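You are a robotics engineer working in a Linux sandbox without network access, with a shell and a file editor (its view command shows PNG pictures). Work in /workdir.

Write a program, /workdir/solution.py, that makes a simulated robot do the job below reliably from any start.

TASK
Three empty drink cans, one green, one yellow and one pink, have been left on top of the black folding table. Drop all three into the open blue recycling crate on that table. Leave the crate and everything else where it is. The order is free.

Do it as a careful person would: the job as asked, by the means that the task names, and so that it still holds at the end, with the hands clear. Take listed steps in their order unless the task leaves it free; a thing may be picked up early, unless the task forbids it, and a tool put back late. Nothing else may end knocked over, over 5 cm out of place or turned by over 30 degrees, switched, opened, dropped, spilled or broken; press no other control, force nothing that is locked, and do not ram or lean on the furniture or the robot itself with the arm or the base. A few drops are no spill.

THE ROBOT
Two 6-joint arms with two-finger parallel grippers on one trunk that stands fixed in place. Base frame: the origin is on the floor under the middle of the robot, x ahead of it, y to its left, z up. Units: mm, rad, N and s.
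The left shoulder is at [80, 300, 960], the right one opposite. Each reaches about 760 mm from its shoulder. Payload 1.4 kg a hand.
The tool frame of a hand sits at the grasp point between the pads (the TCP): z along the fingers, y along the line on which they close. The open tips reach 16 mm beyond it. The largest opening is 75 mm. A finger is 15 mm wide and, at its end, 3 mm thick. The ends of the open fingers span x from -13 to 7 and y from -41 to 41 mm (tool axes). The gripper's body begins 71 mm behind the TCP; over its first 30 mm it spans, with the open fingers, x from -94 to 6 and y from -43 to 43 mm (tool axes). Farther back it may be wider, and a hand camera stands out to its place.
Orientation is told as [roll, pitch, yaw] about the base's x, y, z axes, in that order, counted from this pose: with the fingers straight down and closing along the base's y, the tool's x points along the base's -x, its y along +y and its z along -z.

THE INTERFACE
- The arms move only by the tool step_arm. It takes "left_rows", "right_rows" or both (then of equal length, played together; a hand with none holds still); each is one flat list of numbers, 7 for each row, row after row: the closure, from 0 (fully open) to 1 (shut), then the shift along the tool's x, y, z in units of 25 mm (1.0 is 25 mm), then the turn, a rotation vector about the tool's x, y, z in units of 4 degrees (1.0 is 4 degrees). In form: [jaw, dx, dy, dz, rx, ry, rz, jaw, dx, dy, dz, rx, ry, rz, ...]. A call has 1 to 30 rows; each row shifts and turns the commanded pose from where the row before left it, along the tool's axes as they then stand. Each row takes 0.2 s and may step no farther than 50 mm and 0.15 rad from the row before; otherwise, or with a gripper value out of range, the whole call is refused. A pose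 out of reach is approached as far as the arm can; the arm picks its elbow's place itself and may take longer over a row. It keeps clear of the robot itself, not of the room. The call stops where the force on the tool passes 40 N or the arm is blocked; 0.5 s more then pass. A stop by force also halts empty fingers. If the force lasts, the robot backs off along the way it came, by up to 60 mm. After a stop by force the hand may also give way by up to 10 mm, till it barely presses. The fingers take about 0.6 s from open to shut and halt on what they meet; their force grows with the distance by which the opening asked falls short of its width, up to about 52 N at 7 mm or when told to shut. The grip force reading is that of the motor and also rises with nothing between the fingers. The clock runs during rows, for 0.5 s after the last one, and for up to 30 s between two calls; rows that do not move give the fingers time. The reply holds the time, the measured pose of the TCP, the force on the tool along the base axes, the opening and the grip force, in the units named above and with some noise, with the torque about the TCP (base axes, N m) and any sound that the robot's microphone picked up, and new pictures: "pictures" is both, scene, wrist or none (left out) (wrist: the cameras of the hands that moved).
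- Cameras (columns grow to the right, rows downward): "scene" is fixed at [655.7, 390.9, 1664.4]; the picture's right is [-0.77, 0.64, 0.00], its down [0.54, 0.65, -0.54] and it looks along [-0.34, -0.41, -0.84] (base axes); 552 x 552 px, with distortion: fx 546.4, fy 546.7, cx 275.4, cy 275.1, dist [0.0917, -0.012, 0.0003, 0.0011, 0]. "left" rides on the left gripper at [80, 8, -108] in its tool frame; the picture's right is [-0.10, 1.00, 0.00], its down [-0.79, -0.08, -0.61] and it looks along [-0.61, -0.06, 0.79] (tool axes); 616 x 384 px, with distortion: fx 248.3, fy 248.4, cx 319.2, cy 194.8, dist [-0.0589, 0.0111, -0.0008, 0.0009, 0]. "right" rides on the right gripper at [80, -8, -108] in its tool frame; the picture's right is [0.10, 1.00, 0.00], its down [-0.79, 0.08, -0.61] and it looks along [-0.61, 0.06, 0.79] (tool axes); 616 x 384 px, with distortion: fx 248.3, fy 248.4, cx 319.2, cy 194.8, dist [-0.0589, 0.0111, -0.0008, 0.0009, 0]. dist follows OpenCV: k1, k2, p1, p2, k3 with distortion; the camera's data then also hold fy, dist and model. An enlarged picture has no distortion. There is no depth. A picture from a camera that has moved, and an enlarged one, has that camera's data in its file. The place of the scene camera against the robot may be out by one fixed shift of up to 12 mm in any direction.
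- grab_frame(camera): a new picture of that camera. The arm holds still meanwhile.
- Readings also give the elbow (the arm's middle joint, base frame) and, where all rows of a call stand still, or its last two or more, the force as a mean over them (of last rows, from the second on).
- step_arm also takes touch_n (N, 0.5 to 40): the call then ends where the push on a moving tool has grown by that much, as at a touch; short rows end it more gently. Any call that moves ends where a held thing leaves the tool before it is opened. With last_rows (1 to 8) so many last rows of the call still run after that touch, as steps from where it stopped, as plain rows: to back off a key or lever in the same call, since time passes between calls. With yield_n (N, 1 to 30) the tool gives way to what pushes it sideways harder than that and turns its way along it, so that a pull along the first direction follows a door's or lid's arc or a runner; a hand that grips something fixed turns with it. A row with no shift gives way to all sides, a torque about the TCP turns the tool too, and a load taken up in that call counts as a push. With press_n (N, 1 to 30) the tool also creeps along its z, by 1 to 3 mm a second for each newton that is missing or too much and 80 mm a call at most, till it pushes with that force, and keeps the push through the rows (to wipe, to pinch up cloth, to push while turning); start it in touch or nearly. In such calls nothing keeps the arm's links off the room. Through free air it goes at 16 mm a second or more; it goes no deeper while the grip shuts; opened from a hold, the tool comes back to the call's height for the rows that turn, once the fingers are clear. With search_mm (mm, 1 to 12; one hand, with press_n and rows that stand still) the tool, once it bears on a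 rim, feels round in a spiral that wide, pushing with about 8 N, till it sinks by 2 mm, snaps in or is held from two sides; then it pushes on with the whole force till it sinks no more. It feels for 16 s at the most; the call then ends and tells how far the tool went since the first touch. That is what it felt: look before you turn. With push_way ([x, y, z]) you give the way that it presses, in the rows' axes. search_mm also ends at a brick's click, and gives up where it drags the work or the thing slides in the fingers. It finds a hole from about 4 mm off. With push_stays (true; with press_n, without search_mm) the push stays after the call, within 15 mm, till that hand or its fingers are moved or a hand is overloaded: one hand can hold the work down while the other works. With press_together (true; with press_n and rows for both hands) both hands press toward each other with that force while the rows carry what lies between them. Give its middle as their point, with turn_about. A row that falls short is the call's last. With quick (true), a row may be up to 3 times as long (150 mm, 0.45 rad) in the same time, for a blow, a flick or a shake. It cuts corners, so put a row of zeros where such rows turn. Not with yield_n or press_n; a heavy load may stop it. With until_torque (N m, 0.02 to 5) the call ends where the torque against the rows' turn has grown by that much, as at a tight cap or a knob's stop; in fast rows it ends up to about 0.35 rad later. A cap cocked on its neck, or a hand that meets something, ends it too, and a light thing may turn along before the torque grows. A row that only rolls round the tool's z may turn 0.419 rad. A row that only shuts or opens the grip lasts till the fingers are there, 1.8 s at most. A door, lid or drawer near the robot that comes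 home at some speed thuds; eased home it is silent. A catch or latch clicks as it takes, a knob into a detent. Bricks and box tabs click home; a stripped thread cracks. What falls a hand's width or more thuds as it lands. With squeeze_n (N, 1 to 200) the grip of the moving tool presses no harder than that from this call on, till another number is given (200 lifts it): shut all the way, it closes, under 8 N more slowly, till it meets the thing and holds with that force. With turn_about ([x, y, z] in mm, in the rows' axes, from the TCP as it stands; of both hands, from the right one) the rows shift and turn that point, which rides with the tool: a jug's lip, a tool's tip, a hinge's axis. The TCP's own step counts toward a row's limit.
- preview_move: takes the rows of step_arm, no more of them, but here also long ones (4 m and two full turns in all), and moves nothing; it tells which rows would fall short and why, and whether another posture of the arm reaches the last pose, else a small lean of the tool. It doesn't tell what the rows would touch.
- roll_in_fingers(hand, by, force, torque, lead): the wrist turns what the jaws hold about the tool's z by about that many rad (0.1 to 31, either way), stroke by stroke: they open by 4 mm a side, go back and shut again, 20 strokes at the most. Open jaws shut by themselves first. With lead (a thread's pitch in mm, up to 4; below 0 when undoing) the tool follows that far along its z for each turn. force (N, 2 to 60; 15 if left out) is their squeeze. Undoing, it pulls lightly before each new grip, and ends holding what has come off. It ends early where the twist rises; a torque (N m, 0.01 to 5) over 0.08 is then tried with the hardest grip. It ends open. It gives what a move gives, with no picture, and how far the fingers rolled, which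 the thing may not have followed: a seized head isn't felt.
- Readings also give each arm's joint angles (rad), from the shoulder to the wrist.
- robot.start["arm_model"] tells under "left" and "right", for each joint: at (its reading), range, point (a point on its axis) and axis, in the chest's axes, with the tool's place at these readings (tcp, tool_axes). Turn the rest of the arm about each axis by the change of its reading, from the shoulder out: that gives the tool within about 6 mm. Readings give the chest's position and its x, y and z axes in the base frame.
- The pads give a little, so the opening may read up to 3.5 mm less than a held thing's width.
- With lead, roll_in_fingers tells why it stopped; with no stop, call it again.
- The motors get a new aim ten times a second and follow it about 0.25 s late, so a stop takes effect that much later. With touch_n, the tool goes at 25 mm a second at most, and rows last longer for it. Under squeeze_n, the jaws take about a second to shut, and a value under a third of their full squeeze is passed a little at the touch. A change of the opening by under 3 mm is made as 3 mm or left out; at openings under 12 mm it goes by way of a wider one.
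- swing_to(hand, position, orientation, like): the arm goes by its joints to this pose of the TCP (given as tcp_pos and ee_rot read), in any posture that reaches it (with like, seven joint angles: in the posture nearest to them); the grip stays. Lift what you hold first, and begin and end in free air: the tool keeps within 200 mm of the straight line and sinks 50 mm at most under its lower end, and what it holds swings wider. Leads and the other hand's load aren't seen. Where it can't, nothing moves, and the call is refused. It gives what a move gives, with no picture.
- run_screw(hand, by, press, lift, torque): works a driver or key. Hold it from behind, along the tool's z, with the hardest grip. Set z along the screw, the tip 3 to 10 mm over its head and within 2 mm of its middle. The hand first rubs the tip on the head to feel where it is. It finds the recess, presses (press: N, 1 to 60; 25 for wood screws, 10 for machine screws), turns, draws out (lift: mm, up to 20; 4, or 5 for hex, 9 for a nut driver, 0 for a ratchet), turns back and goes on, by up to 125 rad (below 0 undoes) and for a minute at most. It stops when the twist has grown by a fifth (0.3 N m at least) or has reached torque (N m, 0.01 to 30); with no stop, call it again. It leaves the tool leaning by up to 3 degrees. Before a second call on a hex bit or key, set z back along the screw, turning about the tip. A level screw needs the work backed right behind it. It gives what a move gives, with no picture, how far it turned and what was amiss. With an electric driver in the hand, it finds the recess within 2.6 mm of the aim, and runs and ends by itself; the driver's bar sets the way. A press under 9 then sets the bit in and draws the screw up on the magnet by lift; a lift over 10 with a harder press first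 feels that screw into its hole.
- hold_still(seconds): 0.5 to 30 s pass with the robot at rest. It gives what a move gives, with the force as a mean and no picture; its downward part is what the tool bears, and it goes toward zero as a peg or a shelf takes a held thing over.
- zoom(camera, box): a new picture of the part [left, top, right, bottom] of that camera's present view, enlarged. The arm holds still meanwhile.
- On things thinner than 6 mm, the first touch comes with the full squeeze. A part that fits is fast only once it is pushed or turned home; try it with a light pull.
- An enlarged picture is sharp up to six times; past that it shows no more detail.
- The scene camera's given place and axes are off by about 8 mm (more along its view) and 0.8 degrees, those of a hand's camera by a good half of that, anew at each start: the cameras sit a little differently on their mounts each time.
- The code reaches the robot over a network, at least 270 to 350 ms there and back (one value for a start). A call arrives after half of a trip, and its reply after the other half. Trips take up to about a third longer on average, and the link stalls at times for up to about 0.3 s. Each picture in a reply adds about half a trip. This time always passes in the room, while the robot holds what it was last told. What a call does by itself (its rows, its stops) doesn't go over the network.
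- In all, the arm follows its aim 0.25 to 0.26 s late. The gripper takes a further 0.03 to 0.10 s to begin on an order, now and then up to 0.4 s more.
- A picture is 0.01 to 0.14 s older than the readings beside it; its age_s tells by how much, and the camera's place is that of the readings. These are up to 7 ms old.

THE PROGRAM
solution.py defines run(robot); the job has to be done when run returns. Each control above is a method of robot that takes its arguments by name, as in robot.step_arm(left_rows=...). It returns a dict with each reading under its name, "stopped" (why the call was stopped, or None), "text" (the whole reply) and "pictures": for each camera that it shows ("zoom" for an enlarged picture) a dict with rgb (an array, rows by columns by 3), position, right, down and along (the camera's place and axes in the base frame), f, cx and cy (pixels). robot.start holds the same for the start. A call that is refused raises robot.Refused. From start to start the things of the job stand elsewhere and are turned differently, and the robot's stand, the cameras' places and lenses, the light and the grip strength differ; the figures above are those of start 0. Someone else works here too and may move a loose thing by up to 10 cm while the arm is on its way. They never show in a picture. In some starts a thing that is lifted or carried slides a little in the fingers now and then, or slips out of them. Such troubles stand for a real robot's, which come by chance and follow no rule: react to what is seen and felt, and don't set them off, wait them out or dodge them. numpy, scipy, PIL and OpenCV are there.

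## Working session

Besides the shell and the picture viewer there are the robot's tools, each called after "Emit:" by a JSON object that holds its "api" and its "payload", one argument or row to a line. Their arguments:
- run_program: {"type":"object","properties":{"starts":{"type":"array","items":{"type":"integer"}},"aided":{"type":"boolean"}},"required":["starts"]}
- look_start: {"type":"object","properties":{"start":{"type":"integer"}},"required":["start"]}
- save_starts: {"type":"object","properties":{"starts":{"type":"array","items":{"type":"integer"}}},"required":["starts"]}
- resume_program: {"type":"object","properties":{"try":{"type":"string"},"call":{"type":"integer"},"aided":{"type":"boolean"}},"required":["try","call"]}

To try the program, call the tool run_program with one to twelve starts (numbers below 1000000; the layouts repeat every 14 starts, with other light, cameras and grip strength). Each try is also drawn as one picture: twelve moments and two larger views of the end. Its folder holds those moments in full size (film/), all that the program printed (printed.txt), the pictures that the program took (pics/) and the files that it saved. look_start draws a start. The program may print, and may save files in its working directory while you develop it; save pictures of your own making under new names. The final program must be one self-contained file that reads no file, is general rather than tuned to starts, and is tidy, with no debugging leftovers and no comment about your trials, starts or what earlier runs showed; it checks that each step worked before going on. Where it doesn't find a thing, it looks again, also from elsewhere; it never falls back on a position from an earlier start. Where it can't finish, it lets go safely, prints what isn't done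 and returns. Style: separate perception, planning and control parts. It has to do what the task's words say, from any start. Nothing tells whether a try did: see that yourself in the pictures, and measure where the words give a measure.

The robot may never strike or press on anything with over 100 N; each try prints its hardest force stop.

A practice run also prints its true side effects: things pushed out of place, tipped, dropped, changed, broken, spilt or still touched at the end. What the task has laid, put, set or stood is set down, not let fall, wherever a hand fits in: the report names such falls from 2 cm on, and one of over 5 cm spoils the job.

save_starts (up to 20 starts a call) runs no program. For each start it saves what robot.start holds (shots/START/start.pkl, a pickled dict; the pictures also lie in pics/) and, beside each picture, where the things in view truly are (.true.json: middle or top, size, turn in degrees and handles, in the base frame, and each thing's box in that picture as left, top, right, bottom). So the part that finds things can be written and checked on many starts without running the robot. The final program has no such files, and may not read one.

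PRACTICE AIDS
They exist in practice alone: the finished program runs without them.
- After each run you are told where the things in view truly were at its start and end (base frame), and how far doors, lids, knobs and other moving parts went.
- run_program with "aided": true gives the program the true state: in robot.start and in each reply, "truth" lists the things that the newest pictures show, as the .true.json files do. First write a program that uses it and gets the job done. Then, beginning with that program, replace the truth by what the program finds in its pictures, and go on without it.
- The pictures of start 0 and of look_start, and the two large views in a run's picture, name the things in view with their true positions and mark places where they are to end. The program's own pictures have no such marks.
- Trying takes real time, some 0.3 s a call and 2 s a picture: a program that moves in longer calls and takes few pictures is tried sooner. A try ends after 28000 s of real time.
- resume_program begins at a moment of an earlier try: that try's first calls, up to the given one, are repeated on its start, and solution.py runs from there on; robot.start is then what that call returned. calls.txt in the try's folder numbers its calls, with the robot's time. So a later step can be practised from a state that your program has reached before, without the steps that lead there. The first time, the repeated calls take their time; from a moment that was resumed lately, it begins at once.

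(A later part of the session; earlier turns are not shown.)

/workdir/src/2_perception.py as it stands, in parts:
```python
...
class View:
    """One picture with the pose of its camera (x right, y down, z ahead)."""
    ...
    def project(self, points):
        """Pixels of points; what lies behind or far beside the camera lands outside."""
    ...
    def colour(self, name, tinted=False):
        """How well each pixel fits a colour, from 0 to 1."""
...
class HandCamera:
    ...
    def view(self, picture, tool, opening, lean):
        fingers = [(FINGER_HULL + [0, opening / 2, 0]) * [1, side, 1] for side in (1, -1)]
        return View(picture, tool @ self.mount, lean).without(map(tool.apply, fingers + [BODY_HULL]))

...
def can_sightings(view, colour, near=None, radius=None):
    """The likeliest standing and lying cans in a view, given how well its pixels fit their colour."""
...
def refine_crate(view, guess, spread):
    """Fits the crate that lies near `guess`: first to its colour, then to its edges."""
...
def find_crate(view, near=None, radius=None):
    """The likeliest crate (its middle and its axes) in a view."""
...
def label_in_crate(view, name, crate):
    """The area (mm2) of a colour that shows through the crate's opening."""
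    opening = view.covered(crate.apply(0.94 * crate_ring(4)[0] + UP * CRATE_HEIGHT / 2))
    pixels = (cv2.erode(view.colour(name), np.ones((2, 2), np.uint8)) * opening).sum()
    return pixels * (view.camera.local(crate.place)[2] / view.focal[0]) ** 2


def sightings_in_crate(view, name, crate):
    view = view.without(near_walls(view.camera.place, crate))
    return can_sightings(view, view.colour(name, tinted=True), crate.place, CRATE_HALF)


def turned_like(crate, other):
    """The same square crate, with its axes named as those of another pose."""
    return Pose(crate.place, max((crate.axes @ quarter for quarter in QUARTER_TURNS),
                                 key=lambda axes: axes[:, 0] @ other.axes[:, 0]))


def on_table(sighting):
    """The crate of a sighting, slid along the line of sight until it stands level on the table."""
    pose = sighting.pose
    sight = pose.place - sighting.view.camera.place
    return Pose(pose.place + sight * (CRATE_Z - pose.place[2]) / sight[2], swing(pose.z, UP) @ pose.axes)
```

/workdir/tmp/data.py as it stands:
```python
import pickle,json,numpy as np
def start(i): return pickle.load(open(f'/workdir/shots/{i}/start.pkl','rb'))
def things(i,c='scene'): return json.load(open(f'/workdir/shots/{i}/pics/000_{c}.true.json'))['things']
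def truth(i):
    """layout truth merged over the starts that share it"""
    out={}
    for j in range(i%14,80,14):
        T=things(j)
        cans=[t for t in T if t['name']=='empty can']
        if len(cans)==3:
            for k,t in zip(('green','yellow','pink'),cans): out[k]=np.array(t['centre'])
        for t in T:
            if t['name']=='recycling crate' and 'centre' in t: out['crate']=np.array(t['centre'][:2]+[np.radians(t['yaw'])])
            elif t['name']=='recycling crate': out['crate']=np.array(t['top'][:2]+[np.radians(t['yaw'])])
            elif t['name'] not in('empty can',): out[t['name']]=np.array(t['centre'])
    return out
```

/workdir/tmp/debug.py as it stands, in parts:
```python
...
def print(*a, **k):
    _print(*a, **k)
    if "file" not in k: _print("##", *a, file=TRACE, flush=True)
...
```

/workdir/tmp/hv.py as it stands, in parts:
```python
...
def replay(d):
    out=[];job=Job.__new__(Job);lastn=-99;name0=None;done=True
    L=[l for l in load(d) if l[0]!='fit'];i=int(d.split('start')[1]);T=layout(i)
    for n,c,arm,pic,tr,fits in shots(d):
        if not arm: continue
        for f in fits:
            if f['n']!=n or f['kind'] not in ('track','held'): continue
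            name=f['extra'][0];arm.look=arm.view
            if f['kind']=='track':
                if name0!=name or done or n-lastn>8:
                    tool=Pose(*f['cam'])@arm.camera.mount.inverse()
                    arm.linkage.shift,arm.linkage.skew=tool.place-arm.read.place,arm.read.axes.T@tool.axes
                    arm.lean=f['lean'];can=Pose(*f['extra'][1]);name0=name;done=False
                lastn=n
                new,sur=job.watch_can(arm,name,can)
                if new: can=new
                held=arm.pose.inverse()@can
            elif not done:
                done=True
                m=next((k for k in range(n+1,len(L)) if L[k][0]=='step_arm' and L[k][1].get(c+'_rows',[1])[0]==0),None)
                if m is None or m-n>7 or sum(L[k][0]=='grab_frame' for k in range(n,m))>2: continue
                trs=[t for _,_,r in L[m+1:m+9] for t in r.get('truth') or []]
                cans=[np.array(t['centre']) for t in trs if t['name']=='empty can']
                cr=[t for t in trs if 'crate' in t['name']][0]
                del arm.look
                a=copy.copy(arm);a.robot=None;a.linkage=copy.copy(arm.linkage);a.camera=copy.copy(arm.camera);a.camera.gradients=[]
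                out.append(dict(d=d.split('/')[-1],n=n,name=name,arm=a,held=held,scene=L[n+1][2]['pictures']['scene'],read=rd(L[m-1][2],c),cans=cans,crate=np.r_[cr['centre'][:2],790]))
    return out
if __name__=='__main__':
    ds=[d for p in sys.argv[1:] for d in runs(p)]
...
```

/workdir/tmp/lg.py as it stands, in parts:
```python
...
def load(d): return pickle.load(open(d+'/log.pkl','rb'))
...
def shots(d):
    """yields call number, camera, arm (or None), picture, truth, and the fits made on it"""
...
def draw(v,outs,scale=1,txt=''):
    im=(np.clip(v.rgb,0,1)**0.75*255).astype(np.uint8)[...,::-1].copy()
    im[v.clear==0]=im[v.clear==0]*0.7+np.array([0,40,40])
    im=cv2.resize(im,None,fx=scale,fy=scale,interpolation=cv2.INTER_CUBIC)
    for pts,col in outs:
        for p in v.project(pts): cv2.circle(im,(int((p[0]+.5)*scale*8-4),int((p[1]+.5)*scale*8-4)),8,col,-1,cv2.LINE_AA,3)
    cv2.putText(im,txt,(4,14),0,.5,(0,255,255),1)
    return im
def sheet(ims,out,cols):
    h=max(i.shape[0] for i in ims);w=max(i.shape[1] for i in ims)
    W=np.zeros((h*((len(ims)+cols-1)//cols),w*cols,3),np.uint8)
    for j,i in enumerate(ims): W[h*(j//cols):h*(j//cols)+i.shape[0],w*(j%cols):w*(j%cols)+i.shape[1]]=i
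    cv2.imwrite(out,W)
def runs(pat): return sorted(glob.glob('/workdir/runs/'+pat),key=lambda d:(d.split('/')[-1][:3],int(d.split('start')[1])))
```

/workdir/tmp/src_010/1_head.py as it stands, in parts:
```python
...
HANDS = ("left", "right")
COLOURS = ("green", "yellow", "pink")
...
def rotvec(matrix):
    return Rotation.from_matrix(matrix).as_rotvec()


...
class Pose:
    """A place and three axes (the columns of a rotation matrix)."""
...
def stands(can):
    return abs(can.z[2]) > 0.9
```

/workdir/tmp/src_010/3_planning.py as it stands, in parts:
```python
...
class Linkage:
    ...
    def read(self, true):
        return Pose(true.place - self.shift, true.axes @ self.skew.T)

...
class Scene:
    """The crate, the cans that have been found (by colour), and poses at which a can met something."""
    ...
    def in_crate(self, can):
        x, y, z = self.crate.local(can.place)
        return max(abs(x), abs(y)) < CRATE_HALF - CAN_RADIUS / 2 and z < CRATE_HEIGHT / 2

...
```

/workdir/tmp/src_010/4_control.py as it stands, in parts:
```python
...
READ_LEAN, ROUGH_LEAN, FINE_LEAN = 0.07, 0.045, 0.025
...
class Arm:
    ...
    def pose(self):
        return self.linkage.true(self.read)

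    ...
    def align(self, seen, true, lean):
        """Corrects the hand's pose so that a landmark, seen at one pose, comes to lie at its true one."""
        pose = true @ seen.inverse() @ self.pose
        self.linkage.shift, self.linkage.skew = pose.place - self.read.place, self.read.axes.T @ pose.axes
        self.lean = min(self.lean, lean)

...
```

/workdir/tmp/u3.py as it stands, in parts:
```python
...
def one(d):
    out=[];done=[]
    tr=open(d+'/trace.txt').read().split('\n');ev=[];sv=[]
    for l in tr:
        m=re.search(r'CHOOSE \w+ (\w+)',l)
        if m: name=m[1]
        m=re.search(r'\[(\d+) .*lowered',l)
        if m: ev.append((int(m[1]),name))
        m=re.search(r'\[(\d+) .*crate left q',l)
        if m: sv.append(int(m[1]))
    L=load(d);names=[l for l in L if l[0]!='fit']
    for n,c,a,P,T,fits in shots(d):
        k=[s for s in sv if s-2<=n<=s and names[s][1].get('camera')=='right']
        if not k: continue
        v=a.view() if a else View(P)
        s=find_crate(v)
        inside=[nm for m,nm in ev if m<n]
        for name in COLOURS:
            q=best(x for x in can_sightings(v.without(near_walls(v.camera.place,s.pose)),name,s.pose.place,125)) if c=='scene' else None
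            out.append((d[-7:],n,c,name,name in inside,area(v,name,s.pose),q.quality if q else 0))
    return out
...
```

View /workdir/tmp/o.png

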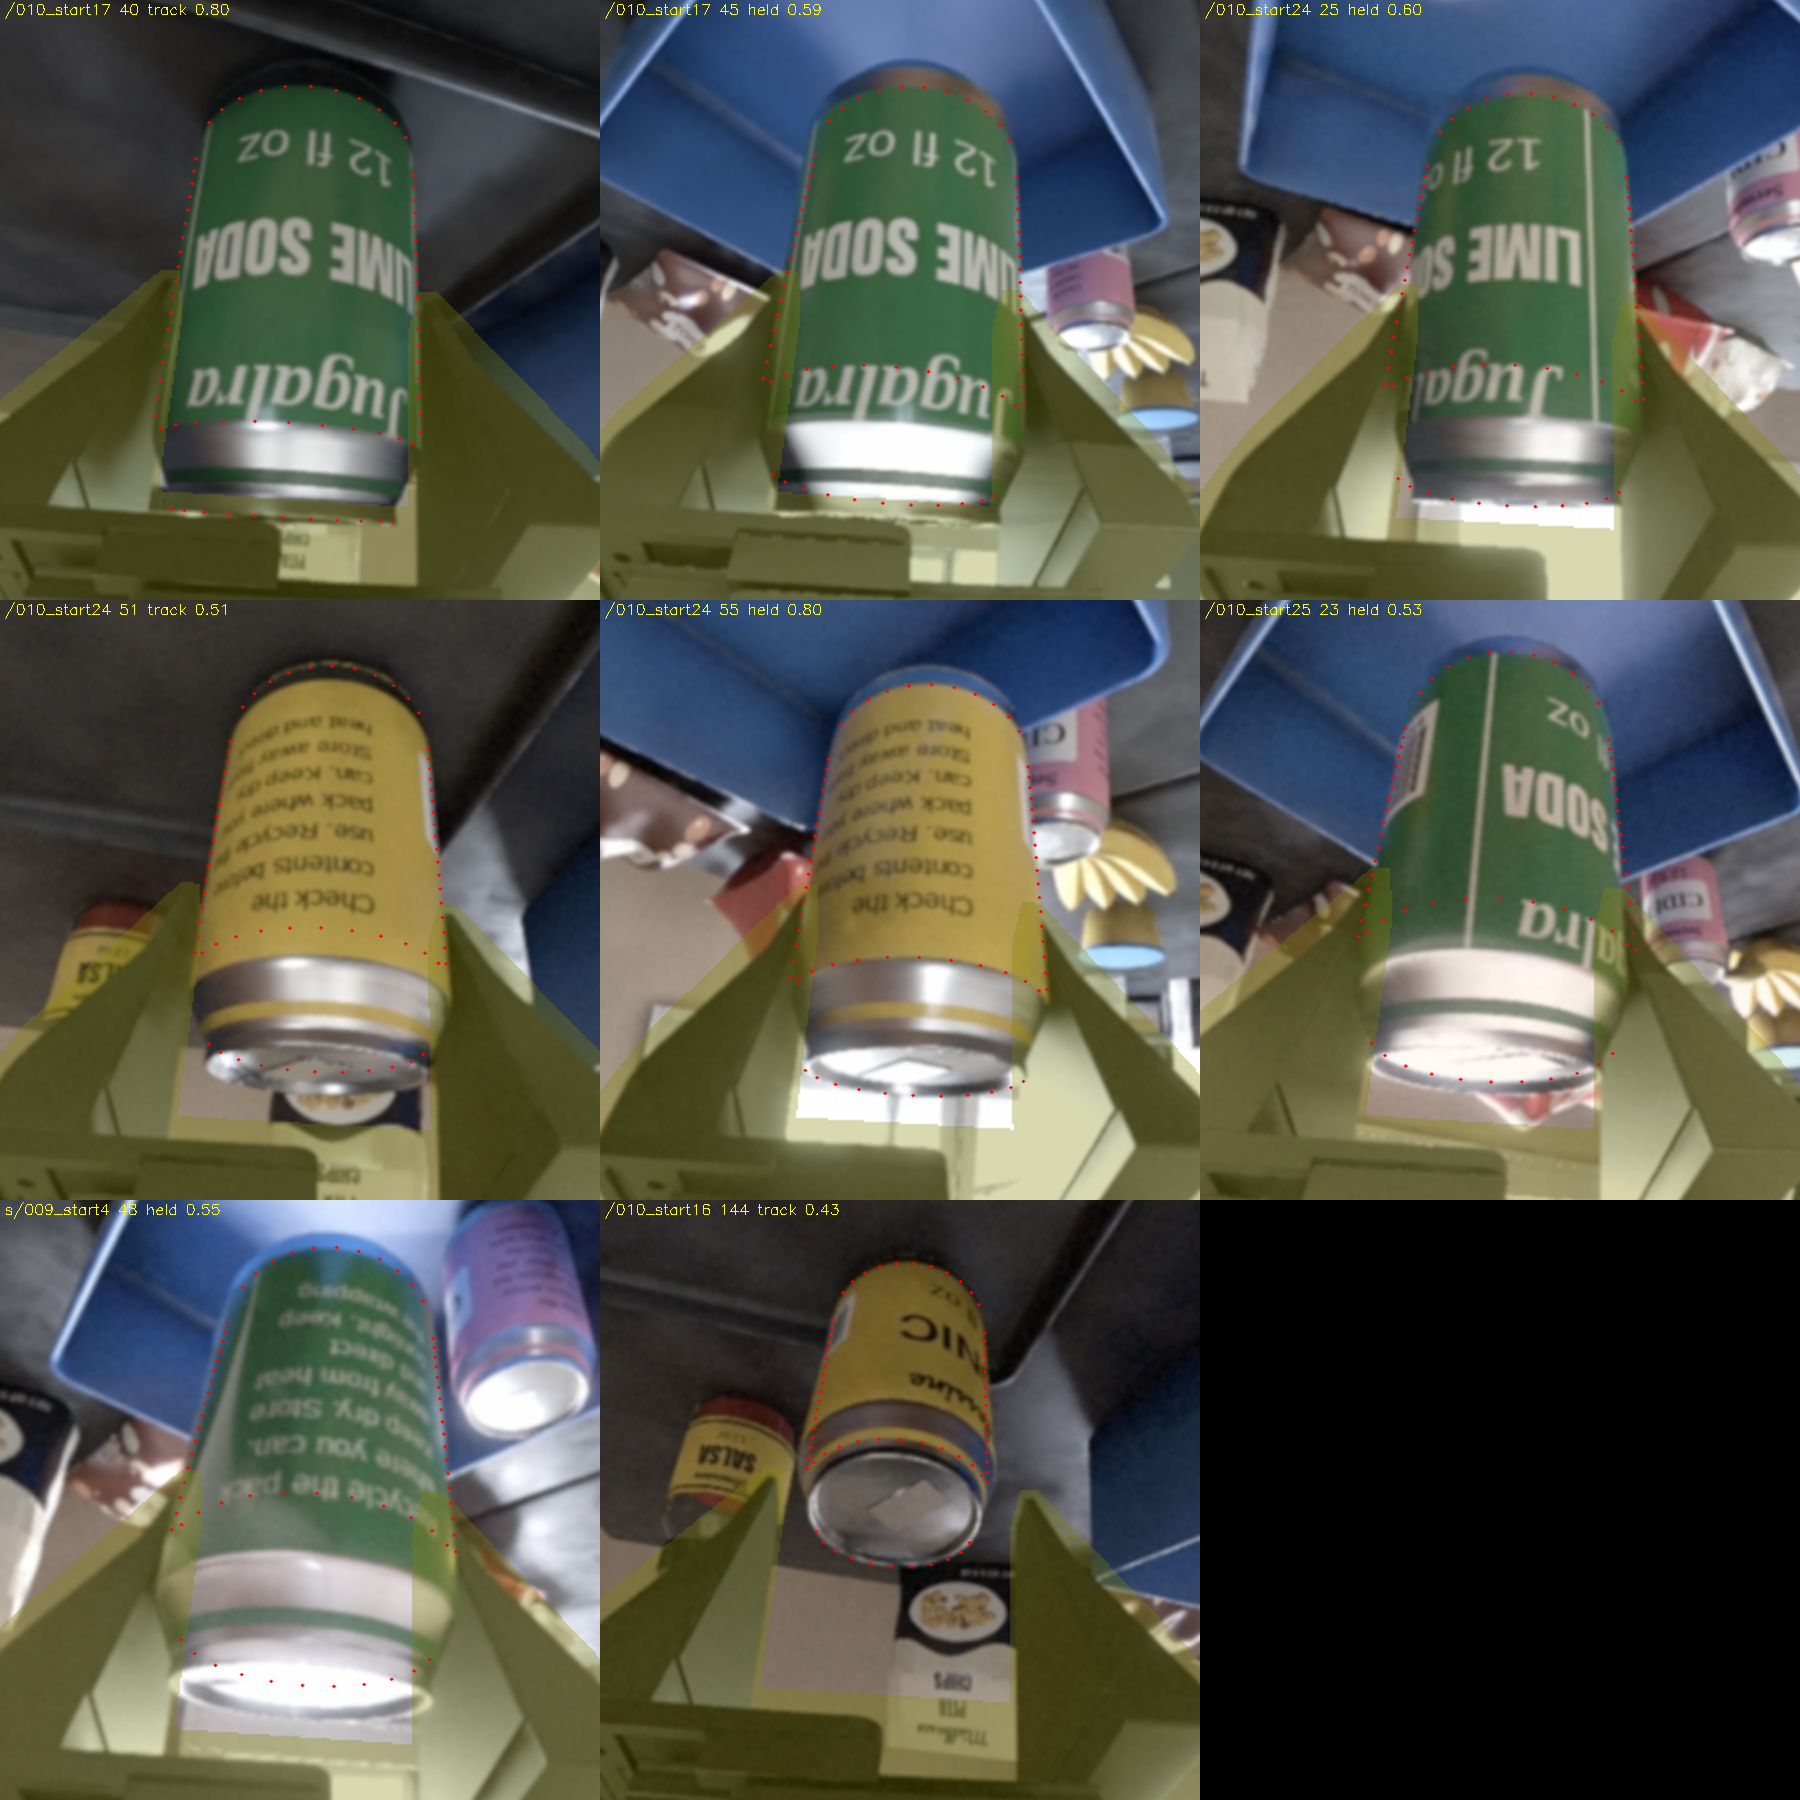

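```bash
cd /workdir/tmp && sed -i "s/crate=np.r_\[cr\['centre'\]\[:2\],790\]/crate=np.r_[T['crate'][:2],790]/" hv.py && python hv.py '008_*' '009_*' '010_*' && python hv2.py | awk 'NR%3==0 || /^\[/'
```

```text
73
008_start0 yellow right [ -2.5 -12.3 -22.4] | hand q 0.38 [ -7.5 -10.7 -20.9] | scene q 0.40 [ -7.8 -12.7 -21.2]
008_start1 yellow right [  3.5 -12.2 -14.9] | hand q 0.52 [ -2.9  -0.4 -12.6] | scene q 0.47 [ -5.8  -3.9 -12.3]
009_start2 yellow right [-18.    8.7 -32.8] | hand q 0.45 [-23.1  -7.4 -31.1] | scene q 0.73 [-15.1  -3.6 -28.6]
009_start3 yellow right [-14.2   2.9 -28.3] | hand q 0.60 [ -8.1 -11.7 -28.8] | scene q 0.26 [ -6.3 -14.3 -27.6]
009_start4 yellow right [-93.1 -10.7 -52.6] | hand q 0.42 [-98.5  -0.7 -51.3] | scene q 0.44 [-106.   -13.6  -49.3]
009_start5 yellow right [ 11.9  19.5 -20.9] | hand q 0.56 [ 13.2   5.7 -20.5] | scene q 0.12 [ 14.7   6.  -21.1]
009_start6 yellow right [  4.6   4.6 -10.9] | hand q 0.64 [  1.1  -0.4 -13.2] | scene q 0.40 [ 3.  -5.3 -9.5]
009_start7 yellow right [ -0.4  30.5 -30.6] | hand q 0.52 [ -5.1  35.1 -26.7] | scene q 0.57 [ -7.8  36.4 -26.3]
009_start8 yellow right [  4.5  -1.8 -10.5] | hand q 0.72 [-0.4 -0.4 -8.3] | scene q 0.67 [ 2.6  0.1 -8.9]
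009_start9 yellow right [16.  14.2 -8.5] | hand q 0.70 [ 3.9  5.8 -7.6] | scene q 0.22 [10.4  1.6 -5.5]
009_start10 yellow right [-15.1  21.7 -44.7] | hand q 0.49 [-10.4   8.2 -45.4] | scene q 0.33 [ -6.    4.  -42.7]
009_start11 yellow right [ -7.3   5.9 -17.5] | hand q 0.63 [ -8.9  -5.2 -13.7] | scene q 0.20 [ -1.9  -1.9 -17. ]
009_start12 yellow right [ -3.7  -4.9 -10.9] | hand q 0.54 [ -8.4  -3.8 -11.5] | scene q 0.49 [-8.7 -6.4 -9.8]
009_start13 yellow right [ -3.1  27.1 -46.3] | hand q 0.47 [ -3.9  23.7 -43.7] | scene q 0.30 [  2.8  21.5 -41.2]
010_start14 yellow right [12.9 13.3 -8.4] | hand q 0.67 [ 8.1  0.8 -8.5] | scene q 0.19 [ 2.8  1.1 -4.5]
010_start15 yellow right [ -6.2   2.5 -10.8] | hand q 0.48 [-1.  -1.9 -7.9] | scene q 0.55 [-3.9 -3.1 -8.2]
010_start17 green right [-14.1  42.6 -13.4] | hand q 0.77 [ -5.6  32.8 -11.8] | scene q 0.36 [ -4.9  29.1 -13.6]
010_start18 pink left [ 7.2  1.4 -9.4] | hand q 0.76 [ 2.2 -3.5 -7.4] | scene q 0.44 [-1.2  3.  -6.5]
010_start19 green right [ 3.8  7.  -7.8] | hand q 0.72 [ 2.8 -0.5 -3.5] | scene q 0.58 [ 2.2 -2.  -4.3]
010_start20 yellow right [ 0.3  1.  -9.4] | hand q 0.76 [-2.2 -1.1 -8.4] | scene q 0.56 [ 1.2 -0.4 -7.8]
010_start21 yellow right [  4.3   7.8 -18.9] | hand q 0.49 [  5.1  11.4 -19.6] | scene q 0.19 [  0.8   5.7 -18.7]
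010_start23 green right [ 6.2  2.  -8.7] | hand q 0.57 [-2.9 -5.1 -6.2] | scene q 0.52 [-2.1 -8.6 -7.4]
010_start24 green right [-5.8 23.1  0. ] | hand q 0.63 [-1.8  1.   0.3] | scene q 0.21 [-1.9  3.6  0.3]
010_start25 pink left [  5.9   6.5 -13.2] | hand q 0.70 [ 2.5 -0.7 -5.9] | scene q 0.37 [ 0.4  7.8 -6.7]
[[1.06, 0.52, 0.74, 0.38, 0.05], [4.9, 1.83, 2.35, 0.48, 0.19], [11.83, 7.04, 7.86, 0.65, 0.33], [18.7, 9.99, 10.71, 0.72, 0.46], [23.59, 14.92, 15.64, 0.77, 0.58], [93.68, 98.5, 106.86, 0.79, 0.84]]
```

```bash
cd /workdir/tmp && cat plan_t.py && python plan_t.py
```

```text
import sys; sys.path.insert(0,'/workdir')
import glob,time
exec(''.join(open(f).read() for f in sorted(glob.glob('/workdir/src/[1-5]_*.py'))))
from data import truth
np.set_printoptions(precision=0,suppress=True,linewidth=200)
L={h:Linkage(h) for h in HANDS}
for h in HANDS: print([bool(L[h].reaches(L[h].lookout(i))) for i in range(len(LOOKOUTS))])
for i in range(14):
    T=truth(i)
    sc=Scene(Pose(np.r_[T['crate'][:2],790],turn(UP*T['crate'][2])),{k:Pose(T[k],np.eye(3)) for k in COLOURS})
    left=list(COLOURS);t=time.time()
    while left:
        o=[(p.score-0.03*np.linalg.norm(p.hand.place-L[h].shoulder),k,h,p) for k in left for h in HANDS if (p:=plan_grasp(sc,k,L[h]))]
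        _,k,h,p=max(o,key=lambda o:o[0]);left.remove(k)
        held=p.hand.inverse()@sc.cans[k]
        g=sc.hand_gap(p.hand.apply(HAND_BALLS[:,:3]),k)
        r=plan_release(sc,k,L[h],p.raised,held)
        c=r.hand@held
        lean=lambda p:round(np.degrees(np.arccos(-p.z[2])))
        print(i,k,h,'grasp gap %.0f'%g,lean(p.hand),lean(p.raised),'| slot',sc.crate.local(lowest(c)),lean(r.hand),lean(r.raised),'gap %.0f %.0f'%(sc.hand_gap(r.hand.apply(HAND_BALLS[:,:3]),k),sc.gap(c.apply(CAN_POINTS),k).min()))
        sc.cans[k]=Pose(np.r_[c.place[:2],805],np.eye(3))
    print('   time %.1f'%(time.time()-t))
[True, True, True, True, True, True]
[True, True, True, True, True, True]
0 green right grasp gap 28 27 27 | slot [ 60. -60. -40.] 25 25 gap 22 26
0 pink left grasp gap 75 27 27 | slot [-60. -60. -40.] 25 25 gap 21 26
0 yellow right grasp gap 141 27 27 | slot [ 60.  60. -40.] 35 44 gap 16 20
   time 2.5
1 pink left grasp gap 25 27 27 | slot [ 60. -60. -40.] 25 25 gap 21 26
1 green right grasp gap 34 27 27 | slot [ 60.  60. -40.] 25 25 gap 21 26
1 yellow right grasp gap 83 27 27 | slot [-50.  60. -40.] 25 30 gap 23 25
   time 2.5
2 green right grasp gap 73 27 27 | slot [ 60.  60. -40.] 25 25 gap 21 26
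2 pink left grasp gap 31 27 27 | slot [ 60. -60. -40.] 25 25 gap 22 26
2 yellow right grasp gap 88 27 27 | slot [-60.  60. -40.] 25 35 gap 20 26
   time 2.4
3 green right grasp gap 104 27 27 | slot [-60.  60. -40.] 25 25 gap 22 25
3 pink left grasp gap 34 27 27 | slot [ 60.  60. -40.] 25 25 gap 21 25
3 yellow right grasp gap 81 27 27 | slot [-60. -50. -40.] 25 35 gap 24 26
   time 2.2
4 pink left grasp gap 53 27 27 | slot [ 60. -60. -40.] 25 25 gap 22 26
4 green right grasp gap 43 27 27 | slot [ 60.  60. -40.] 25 30 gap 20 25
4 yellow right grasp gap 141 27 27 | slot [-60.  60. -40.] 40 49 gap 19 19
   time 2.5
5 pink left grasp gap 44 27 27 | slot [-60. -60. -40.] 25 30 gap 22 26
5 green right grasp gap 85 27 27 | slot [ 60. -60. -40.] 25 25 gap 21 26
5 yellow right grasp gap 82 27 37 | slot [ 60.  50. -40.] 35 44 gap 17 25
   time 2.2
6 pink left grasp gap 54 27 27 | slot [ 60. -60. -40.] 25 25 gap 20 25
6 green right grasp gap 60 27 27 | slot [ 60.  60. -40.] 25 25 gap 21 26
6 yellow right grasp gap 79 27 32 | slot [-50.  60. -40.] 25 30 gap 23 26
   time 2.2
7 pink left grasp gap 50 27 27 | slot [-60.  60. -40.] 25 25 gap 21 26
7 green right grasp gap 95 27 27 | slot [-60. -60. -40.] 25 25 gap 21 26
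7 yellow right grasp gap 79 27 32 | slot [ 60. -60. -40.] 30 40 gap 19 25
   time 2.4
8 pink left grasp gap 63 27 27 | slot [ 60.  60. -40.] 25 30 gap 22 26
8 green right grasp gap 52 27 27 | slot [-60.  60. -40.] 25 29 gap 22 25
8 yellow right grasp gap 69 27 27 | slot [-60. -40. -28.] 35 44 gap 22 27
   time 2.5
9 green right grasp gap 58 27 27 | slot [ 60.  60. -40.] 25 25 gap 22 26
9 pink left grasp gap 41 27 27 | slot [ 60. -60. -40.] 25 25 gap 22 26
9 yellow right grasp gap 85 27 27 | slot [-50.  60. -40.] 25 25 gap 24 26
   time 2.3
10 green right grasp gap 74 27 27 | slot [ 60.  60. -40.] 25 30 gap 23 26
10 pink left grasp gap 29 27 27 | slot [ 60. -60. -40.] 25 25 gap 22 26
10 yellow right grasp gap 83 27 32 | slot [-60.  60. -40.] 40 49 gap 17 18
   time 2.4
11 green right grasp gap 62 27 27 | slot [-60.  60. -40.] 25 25 gap 22 27
11 pink left grasp gap 79 27 27 | slot [ 60.  60. -40.] 25 25 gap 21 26
11 yellow right grasp gap 78 27 27 | slot [-60. -60. -40.] 25 30 gap 19 26
   time 2.5
12 green right grasp gap 45 27 27 | slot [ 60.  60. -40.] 25 25 gap 22 25
12 pink left grasp gap 24 27 27 | slot [ 60. -60. -40.] 25 25 gap 22 25
12 yellow right grasp gap 76 27 27 | slot [-50.  60. -40.] 25 25 gap 23 26
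   time 2.6
13 green right grasp gap 60 27 27 | slot [ 60.  60. -40.] 25 25 gap 22 26
13 pink left grasp gap 53 27 27 | slot [ 60. -60. -40.] 25 25 gap 22 26
13 yellow right grasp gap 108 27 27 | slot [-50.  60. -28.] 35 44 gap 22 27
   time 2.6
```

```bash
cd /workdir/tmp && cat > sv.py <<'E'
from lg import *
import multiprocessing as mp
cv2.setNumThreads(1)
def replay(d):
    i=int(d.split('start')[1]);T=layout(i);out=[]
    tr_=open(d+'/trace.txt').read()
    ns=[int(m) for m in re.findall(r'\[(\d+) [\d.]+\] scene:',tr_)][:5]
    views=[];cans=[]
    for n,c,arm,pic,tr,fits in shots(d):
        k=[m for m in ns if m-2<=n<=m]
        if not k: continue
        if c=='scene':
            views=[View(pic)];crate=on_table(find_crate(views[0]));cans=[np.array(t['centre']) for t in tr if t['name']=='empty can'];sc=Scene(crate)
        elif views:
            arm.lean=READ_LEAN;s=find_crate(arm.view(),crate.place,90)
            if s.quality>.4: arm.align(turned_like(s.pose,crate),crate,ROUGH_LEAN)
            views.append(arm.view())
        if n==k[0] and len(views)==3:
            for name in COLOURS:
                outs=[c for c in cans if not sc.in_crate(Pose(c,np.eye(3))) and np.linalg.norm(c-T[name])<110 and all(np.linalg.norm(c-T[o])>8 for o in COLOURS if o!=name)]
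                row=dict(d=d[-11:],n=n,name=name,out=bool(outs),area=[round(float(label_in_crate(v,name,crate))) for v in views],true=[0,0,0],fs=[0,0,0],fl=[0,0,0],ins=[0,0,0])
                for j,v in enumerate(views):
                    for s in can_sightings(v,v.colour(name)):
                        if sc.in_crate(s.pose): continue
                        key='true' if outs and np.linalg.norm(s.pose.place-outs[0])<45 and stands(s.pose) else 'fs' if stands(s.pose) else 'fl'
                        if key=='fl' and outs and np.linalg.norm(s.pose.place-outs[0])<120: continue
                        row[key][j]=max(row[key][j],round(float(s.quality),2))
                    row['ins'][j]=max([0]+[round(float(s.quality),2) for s in sightings_in_crate(v,name,crate) if sc.in_crate(s.pose)])
                out.append(row)
    return out
if __name__=='__main__':
    ds=[d for p in sys.argv[1:] for d in runs(p)]
    with mp.Pool(2) as P: S=sum(P.map(replay,ds),[])
    pickle.dump(S,open('sv.pkl','wb'))
    for name in COLOURS:
        for o in (True,False):
            R=[r for r in S if r['name']==name and r['out']==o]
            print(name,'outside' if o else 'inside',len(R))
            for k in ('area','true','fs','fl','ins'):
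                A=np.array([r[k] for r in R],float);A=np.c_[A,A.max(1)]
                print('   ',k,[np.percentile(A[:,j],[0,10,50,90,100]).round(2).tolist() for j in (0,3)])
E
time python sv.py '008_*' '009_*' '010_*'
```

```text
multiprocessing.pool.RemoteTraceback: 
"""
Traceback (most recent call last):
  File "/workdir/tmp/sv.py", line 6, in replay
    tr_=open(d+'/trace.txt').read()
        ~~~~^^^^^^^^^^^^^^^^
FileNotFoundError: [Errno 2] No such file or directory: '/workdir/runs/008_start0/trace.txt'
"""

The above exception was the direct cause of the following exception:

Traceback (most recent call last):
  File "/workdir/tmp/sv.py", line 33, in <module>
    with mp.Pool(2) as P: S=sum(P.map(replay,ds),[])
                                ~~~~~^^^^^^^^^^^
FileNotFoundError: [Errno 2] No such file or directory: '/workdir/runs/008_start0/trace.txt'

real	2m43.430s
user	5m6.275s
sys	0m6.641s
```

```bash
cd /workdir/tmp && python - <<'E'
s=open('sv.py').read()
s=s.replace("""    tr_=open(d+'/trace.txt').read()
    ns=[int(m) for m in re.findall(r'\\[(\\d+) [\\d.]+\\] scene:',tr_)][:5]
""","""    L=[l for l in load(d) if l[0]!='fit']
    ns=[n for n in range(2,len(L)) if [L[k][1].get('camera') for k in (n-2,n-1,n)]==['scene','left','right']][:4]
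""")
open('sv.py','w').write(s)
E
time python sv.py '008_*' '009_*' '010_*'
```

```text
green outside 40
    area [[0.0, 0.0, 0.0, 0.0, 0.0], [0.0, 0.0, 0.0, 0.0, 0.0]]
    true [[0.49, 0.69, 0.88, 0.97, 0.97], [0.85, 0.93, 0.97, 0.98, 1.0]]
    fs [[0.0, 0.0, 0.0, 0.13, 0.22], [0.0, 0.06, 0.1, 0.22, 0.28]]
    fl [[0.0, 0.0, 0.0, 0.0, 0.0], [0.0, 0.0, 0.18, 0.44, 0.52]]
    ins [[0.0, 0.0, 0.0, 0.0, 0.0], [0.0, 0.0, 0.0, 0.0, 0.0]]
green inside 63
    area [[0.0, 308.6, 1324.0, 1797.0, 2067.0], [943.0, 1291.4, 1763.0, 2639.0, 2969.0]]
    true [[0.0, 0.0, 0.0, 0.0, 0.0], [0.0, 0.0, 0.0, 0.0, 0.0]]
    fs [[0.0, 0.0, 0.0, 0.0, 0.0], [0.0, 0.0, 0.0, 0.04, 0.17]]
    fl [[0.0, 0.0, 0.0, 0.0, 0.0], [0.0, 0.0, 0.0, 0.16, 0.31]]
    ins [[0.0, 0.28, 0.51, 0.72, 0.86], [0.24, 0.36, 0.52, 0.72, 0.86]]
yellow outside 79
    area [[0.0, 0.0, 0.0, 0.0, 7.0], [0.0, 0.0, 0.0, 0.0, 7.0]]
    true [[0.09, 0.79, 0.86, 0.95, 0.98], [0.62, 0.83, 0.91, 0.96, 0.99]]
    fs [[0.0, 0.0, 0.08, 0.13, 0.21], [0.07, 0.12, 0.16, 0.19, 0.29]]
    fl [[0.0, 0.03, 0.11, 0.2, 0.34], [0.12, 0.2, 0.31, 0.4, 0.47]]
    ins [[0.0, 0.0, 0.0, 0.0, 0.14], [0.0, 0.0, 0.0, 0.0, 0.18]]
yellow inside 24
    area [[125.0, 614.4, 1626.0, 2633.4, 3628.0], [1129.0, 1310.5, 1995.5, 2770.5, 3628.0]]
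    true [[0.0, 0.0, 0.0, 0.0, 0.0], [0.0, 0.0, 0.0, 0.0, 0.0]]
    fs [[0.0, 0.0, 0.08, 0.13, 0.17], [0.06, 0.14, 0.17, 0.2, 0.25]]
    fl [[0.0, 0.04, 0.12, 0.19, 0.31], [0.18, 0.22, 0.31, 0.43, 0.52]]
    ins [[0.07, 0.28, 0.54, 0.87, 0.97], [0.32, 0.4, 0.64, 0.87, 0.97]]
pink outside 40
    area [[0.0, 0.0, 0.0, 1.0, 53.0], [0.0, 0.0, 0.0, 1.0, 53.0]]
    true [[0.17, 0.29, 0.5, 0.78, 0.89], [0.63, 0.76, 0.86, 0.91, 0.92]]
    fs [[0.0, 0.0, 0.0, 0.11, 0.2], [0.03, 0.1, 0.18, 0.29, 0.71]]
    fl [[0.0, 0.0, 0.0, 0.14, 0.26], [0.05, 0.15, 0.29, 0.46, 0.51]]
    ins [[0.0, 0.0, 0.0, 0.0, 0.0], [0.0, 0.0, 0.0, 0.0, 0.0]]
pink inside 63
    area [[0.0, 635.4, 1342.0, 2357.0, 2779.0], [333.0, 1307.6, 1998.0, 3675.6, 4367.0]]
    true [[0.0, 0.0, 0.0, 0.0, 0.0], [0.0, 0.0, 0.0, 0.0, 0.0]]
    fs [[0.0, 0.0, 0.0, 0.11, 0.22], [0.05, 0.09, 0.13, 0.2, 0.22]]
    fl [[0.0, 0.0, 0.06, 0.17, 0.28], [0.07, 0.17, 0.25, 0.34, 0.42]]
    ins [[0.0, 0.25, 0.54, 0.85, 0.94], [0.04, 0.33, 0.58, 0.85, 0.94]]
real	3m20.609s
user	6m3.376s
sys	0m8.263s
```

```bash
cd /workdir/tmp && python - <<'E'
import pickle
for r in pickle.load(open('sv.pkl','rb')):
    if max(r['fs'])>.3 or (not r['out'] and r['area'][0]<100): print(r)
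E
cat > sv2.py <<'E'
from lg import *
import multiprocessing as mp
cv2.setNumThreads(1)
def replay(d):
    L=[l for l in load(d) if l[0]!='fit'];out={h:[] for h in HANDS}
    ns=[n for n in range(2,len(L)) if [L[k][1].get('camera') for k in (n-2,n-1,n)]==['scene','left','right']][:4]
    for n,c,arm,pic,tr,fits in shots(d):
        if not [m for m in ns if m-2<=n<=m]: continue
        if c=='scene': crate=on_table(find_crate(View(pic)))
        else:
            if out[c]: arm.lean=FINE_LEAN
            s=find_crate(arm.view(),crate.place,90)
            arm.align(turned_like(s.pose,crate),crate,ROUGH_LEAN)
            out[c].append(np.r_[s.quality,arm.linkage.shift,np.degrees(rotvec(arm.linkage.skew))])
    return [(d[-11:],h,np.array(v)) for h,v in out.items()]
with mp.Pool(2) as P: S=sum(P.map(replay,runs('009_*')+runs('010_*')),[])
for h in HANDS:
    D=np.vstack([np.c_[v[1:,0],np.linalg.norm(v[1:,1:4]-v[0,1:4],axis=1),np.linalg.norm(v[1:,4:]-v[0,4:],axis=1)] for d,k,v in S if k==h])
    print(h,np.percentile(D,[0,10,50,90,100],axis=0).T.round(2).tolist())
E
python sv2.py
```

```text
{'d': '/009_start5', 'n': 32, 'name': 'pink', 'out': False, 'area': [0, 333, 316], 'true': [0, 0, 0], 'fs': [0.1, 0.12, 0.13], 'fl': [0.14, 0.24, 0.21], 'ins': [0, 0.04, 0]}
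{'d': '/009_start5', 'n': 69, 'name': 'green', 'out': False, 'area': [0, 1333, 186], 'true': [0, 0, 0], 'fs': [0, 0, 0], 'fl': [0, 0.03, 0], 'ins': [0, 0.24, 0.11]}
{'d': '/009_start5', 'n': 69, 'name': 'pink', 'out': False, 'area': [0, 138, 623], 'true': [0, 0, 0], 'fs': [0.11, 0.11, 0.09], 'fl': [0.14, 0.16, 0.13], 'ins': [0, 0.05, 0.07]}
{'d': '/009_start5', 'n': 103, 'name': 'green', 'out': False, 'area': [0, 1422, 46], 'true': [0, 0, 0], 'fs': [0, 0.05, 0], 'fl': [0, 0, 0], 'ins': [0, 0.29, 0.1]}
{'d': '/009_start5', 'n': 103, 'name': 'pink', 'out': False, 'area': [3, 229, 423], 'true': [0, 0, 0], 'fs': [0.12, 0.13, 0.09], 'fl': [0.14, 0.16, 0.16], 'ins': [0, 0.12, 0.14]}
{'d': '010_start14', 'n': 5, 'name': 'pink', 'out': True, 'area': [0, 0, 0], 'true': [0.42, 0.69, 0], 'fs': [0.01, 0.09, 0.71], 'fl': [0, 0.25, 0], 'ins': [0, 0, 0]}
{'d': '010_start17', 'n': 5, 'name': 'pink', 'out': True, 'area': [0, 0, 0], 'true': [0.71, 0.82, 0], 'fs': [0, 0.15, 0.35], 'fl': [0, 0.34, 0.47], 'ins': [0, 0, 0]}
left [[0.68, 0.78, 0.84, 0.9, 0.93], [0.63, 1.25, 3.61, 8.9, 15.9], [0.05, 0.19, 0.39, 0.86, 1.72]]
right [[0.53, 0.66, 0.81, 0.89, 0.95], [0.71, 2.42, 5.96, 12.93, 24.51], [0.03, 0.28, 0.64, 1.46, 1.72]]
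```

```bash
cd /workdir/tmp && cat > v4.py <<'E'
from lg import *
ims=[]
for n,c,arm,pic,tr,fits in shots('../runs/009_start5'):
    if n in (101,102,103):
        v=arm.view() if arm else View(pic)
        ims.append(draw(v,[],2)[(400 if c=='scene' else 100):(1000 if c=='scene' else 700),200:900])
        if c=='scene':
            for t in tr:
                if t['name']=='empty can':
                    u=v.project(np.array(t['centre'])+[0,0,0]).astype(int);print(t['centre'],u,v.hsv[u[1]-12:u[1]+12:4,u[0]].round(2).tolist())
sheet(ims,'o.png',3)
E
python v4.py
```

```text
[521.0, -92.0, 805.0] [326 239] [[218.11000061035156, 0.10999999940395355, 0.8100000023841858], [330.45001220703125, 0.029999999329447746, 0.18000000715255737], [18.739999771118164, 0.1599999964237213, 0.12999999523162842], [24.899999618530273, 0.1599999964237213, 0.12999999523162842], [26.950000762939453, 0.14000000059604645, 0.14000000059604645], [21.420000076293945, 0.14000000059604645, 0.15000000596046448]]
[649.0, -86.0, 805.0] [365 204] [[340.9100036621094, 0.029999999329447746, 0.5199999809265137], [351.79998779296875, 0.029999999329447746, 0.49000000953674316], [26.59000015258789, 0.20000000298023224, 0.17000000178813934], [24.84000015258789, 0.15000000596046448, 0.12999999523162842], [33.25, 0.27000001072883606, 0.17000000178813934], [38.4900016784668, 0.3400000035762787, 0.20000000298023224]]
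[508.0, 7.0, 805.0] [289 214] [[215.61000061035156, 0.07000000029802322, 0.9900000095367432], [219.0, 0.09000000357627869, 0.8899999856948853], [217.5399932861328, 0.10999999940395355, 0.4099999964237213], [246.6199951171875, 0.019999999552965164, 0.2199999988079071], [247.0399932861328, 0.009999999776482582, 0.20999999344348907], [257.1099853515625, 0.0, 0.20999999344348907]]
```

View /workdir/tmp/o.png

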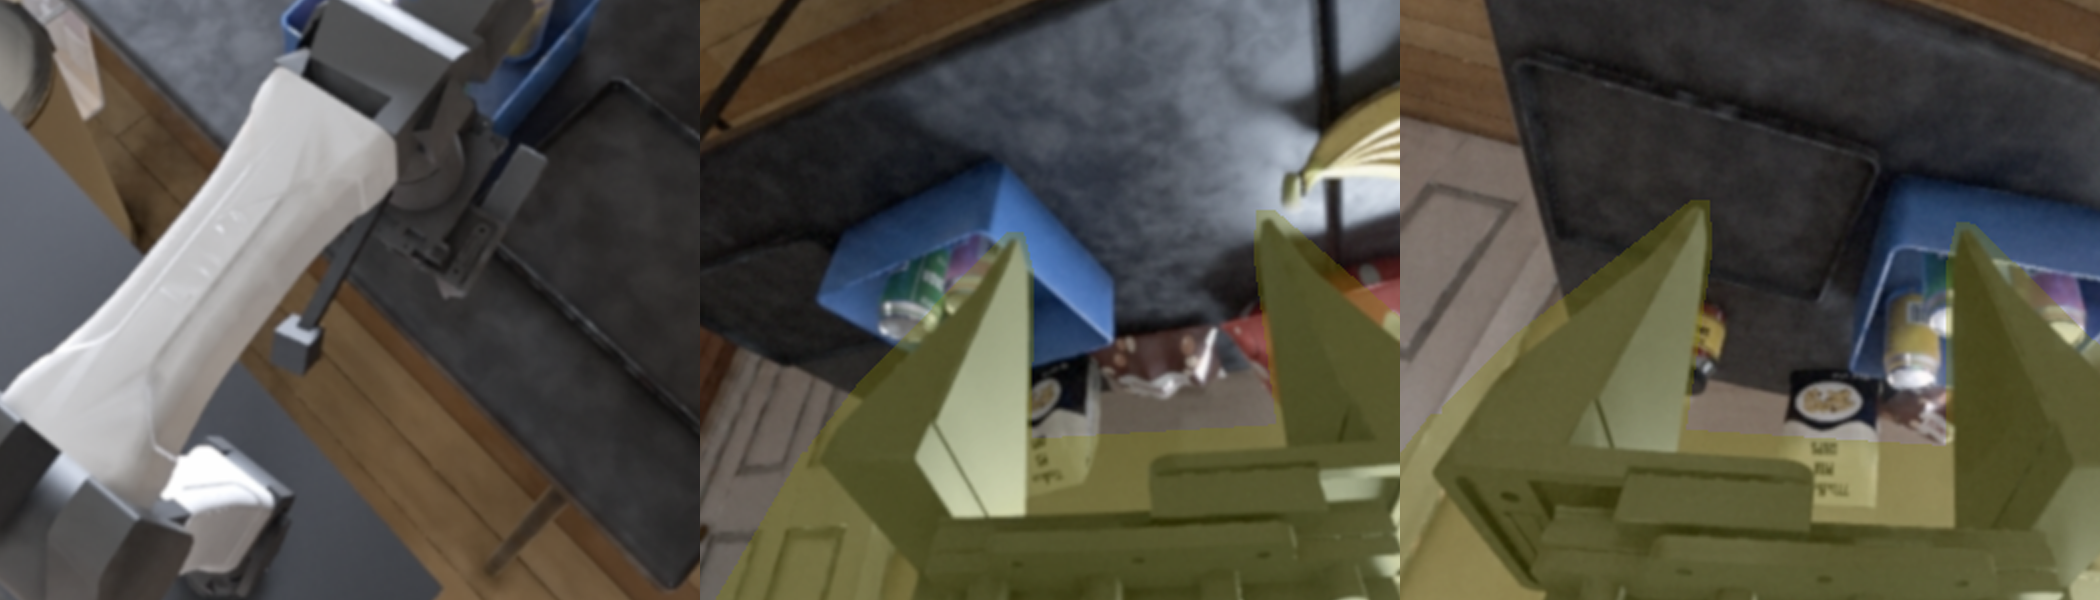

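```bash
cd /workdir && diff -r src tmp/src_010 && echo same; ls
```

```text
diff -r src/2_perception.py tmp/src_010/2_perception.py
280,283c280
<     """Fits a can that lies near `guess`: first by its colour, then by its edges.
< 
<     The lettering is filled in, so that it doesn't pass for the label's end.
<     """
---
>     """Fits a can that lies near `guess`: first by its colour, then by its edges."""
285,286d281
<     scale = view.focal[0] / np.linalg.norm(middle - view.camera.place)
<     colour = cv2.morphologyEx(colour, cv2.MORPH_CLOSE, np.ones((2 * round(2 * scale) + 1,) * 2, np.uint8))
295,306c290,296
<     contrast = colour_edges(view, np.average(view.nearest(view.rgb, pixels), 0, weights))
< 
<     def strength(pixels, normals):
<         return contrast(pixels, normals) * (1 - 0.85 * sample(colour, pixels + (2 + scale) * normals))
< 
<     def fitted(start, reach):
<         pose, support = fit_edges(view, start, lambda pose: can_outline(view.camera.place, pose), strength,
<                                   guess, spread, np.maximum(reach * np.array([1, 1, 0.5, 0.3, 0, 0]), (3, 3, 3, 3, 2, 2)))
<         likeness = can_likeness(view, colour, pose.place, pose.z)
<         return Sighting(pose, support * np.clip(likeness / 0.75, 0, 1), view)
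< 
<     return best([fitted(guess, 3 * scale), fitted(Pose(middle, swing(guess.z, axis) @ guess.axes), 7 * scale)])
---
>     strength = colour_edges(view, np.average(view.nearest(view.rgb, pixels), 0, weights))
>     reach = np.clip(6 * view.focal[0] / np.linalg.norm(middle - view.camera.place), 3, 7)
>     pose, support = fit_edges(view, Pose(middle, swing(guess.z, axis) @ guess.axes),
>                               lambda pose: can_outline(view.camera.place, pose), strength,
>                               guess, spread, (reach, reach, 3, 3, 2, 2))
>     likeness = can_likeness(view, colour, pose.place, pose.z)
>     return Sighting(pose, support * np.clip(likeness / 0.75, 0, 1), view)
build.sh
pics
runs
shots
solution.py
src
src_old
start0
tmp
```

```bash
cd /workdir/tmp && cat > sc.py <<'E'
from lg import *
R=[]
for d in runs('009_*')+runs('010_*'):
    L=[l for l in load(d) if l[0]!='fit'];last=None
    for n,(name,kw,r) in enumerate(L):
        if kw.get('camera')!='scene': continue
        v=View(r['pictures']['scene'])
        if L[n+1][1].get('camera')=='left':
            s=find_crate(v);last=on_table(s);R.append((0,s.quality,0,0,0))
            if s.quality<.6: print('survey',d[-11:],n,round(s.quality,2))
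        else:
            s=find_crate(v,last.place,140);t=refine_crate(v,last,[6,6,8,.015,.015,.03])
            a,b=[np.linalg.norm(on_table(x).place-last.place) for x in (s,t)]
            R.append((1,s.quality,a,t.quality,b))
            if a>3 or b>3 or s.quality<.45: print(d[-11:],n,np.array([s.quality,a,t.quality,b]).round(2).tolist())
R=np.array(R)
for k in (0,1): print(np.percentile(R[R[:,0]==k],[0,10,50,90,100],axis=0).T.round(2).tolist())
E
python sc.py
```

```text
/009_start5 59 [0.51, 3.44, 0.5, 2.97]
survey /009_start5 101 0.6
009_start11 79 [0.59, 3.07, 0.58, 2.9]
010_start24 26 [0.67, 3.06, 0.71, 2.87]
010_start25 77 [0.77, 4.58, 0.68, 2.7]
[[0.0, 0.0, 0.0, 0.0, 0.0], [0.6, 0.77, 0.89, 0.99, 1.0], [0.0, 0.0, 0.0, 0.0, 0.0], [0.0, 0.0, 0.0, 0.0, 0.0], [0.0, 0.0, 0.0, 0.0, 0.0]]
[[1.0, 1.0, 1.0, 1.0, 1.0], [0.51, 0.71, 0.8, 0.93, 0.95], [0.04, 0.09, 0.2, 0.75, 4.58], [0.43, 0.72, 0.81, 0.92, 0.95], [0.03, 0.09, 0.26, 1.07, 2.97]]
```

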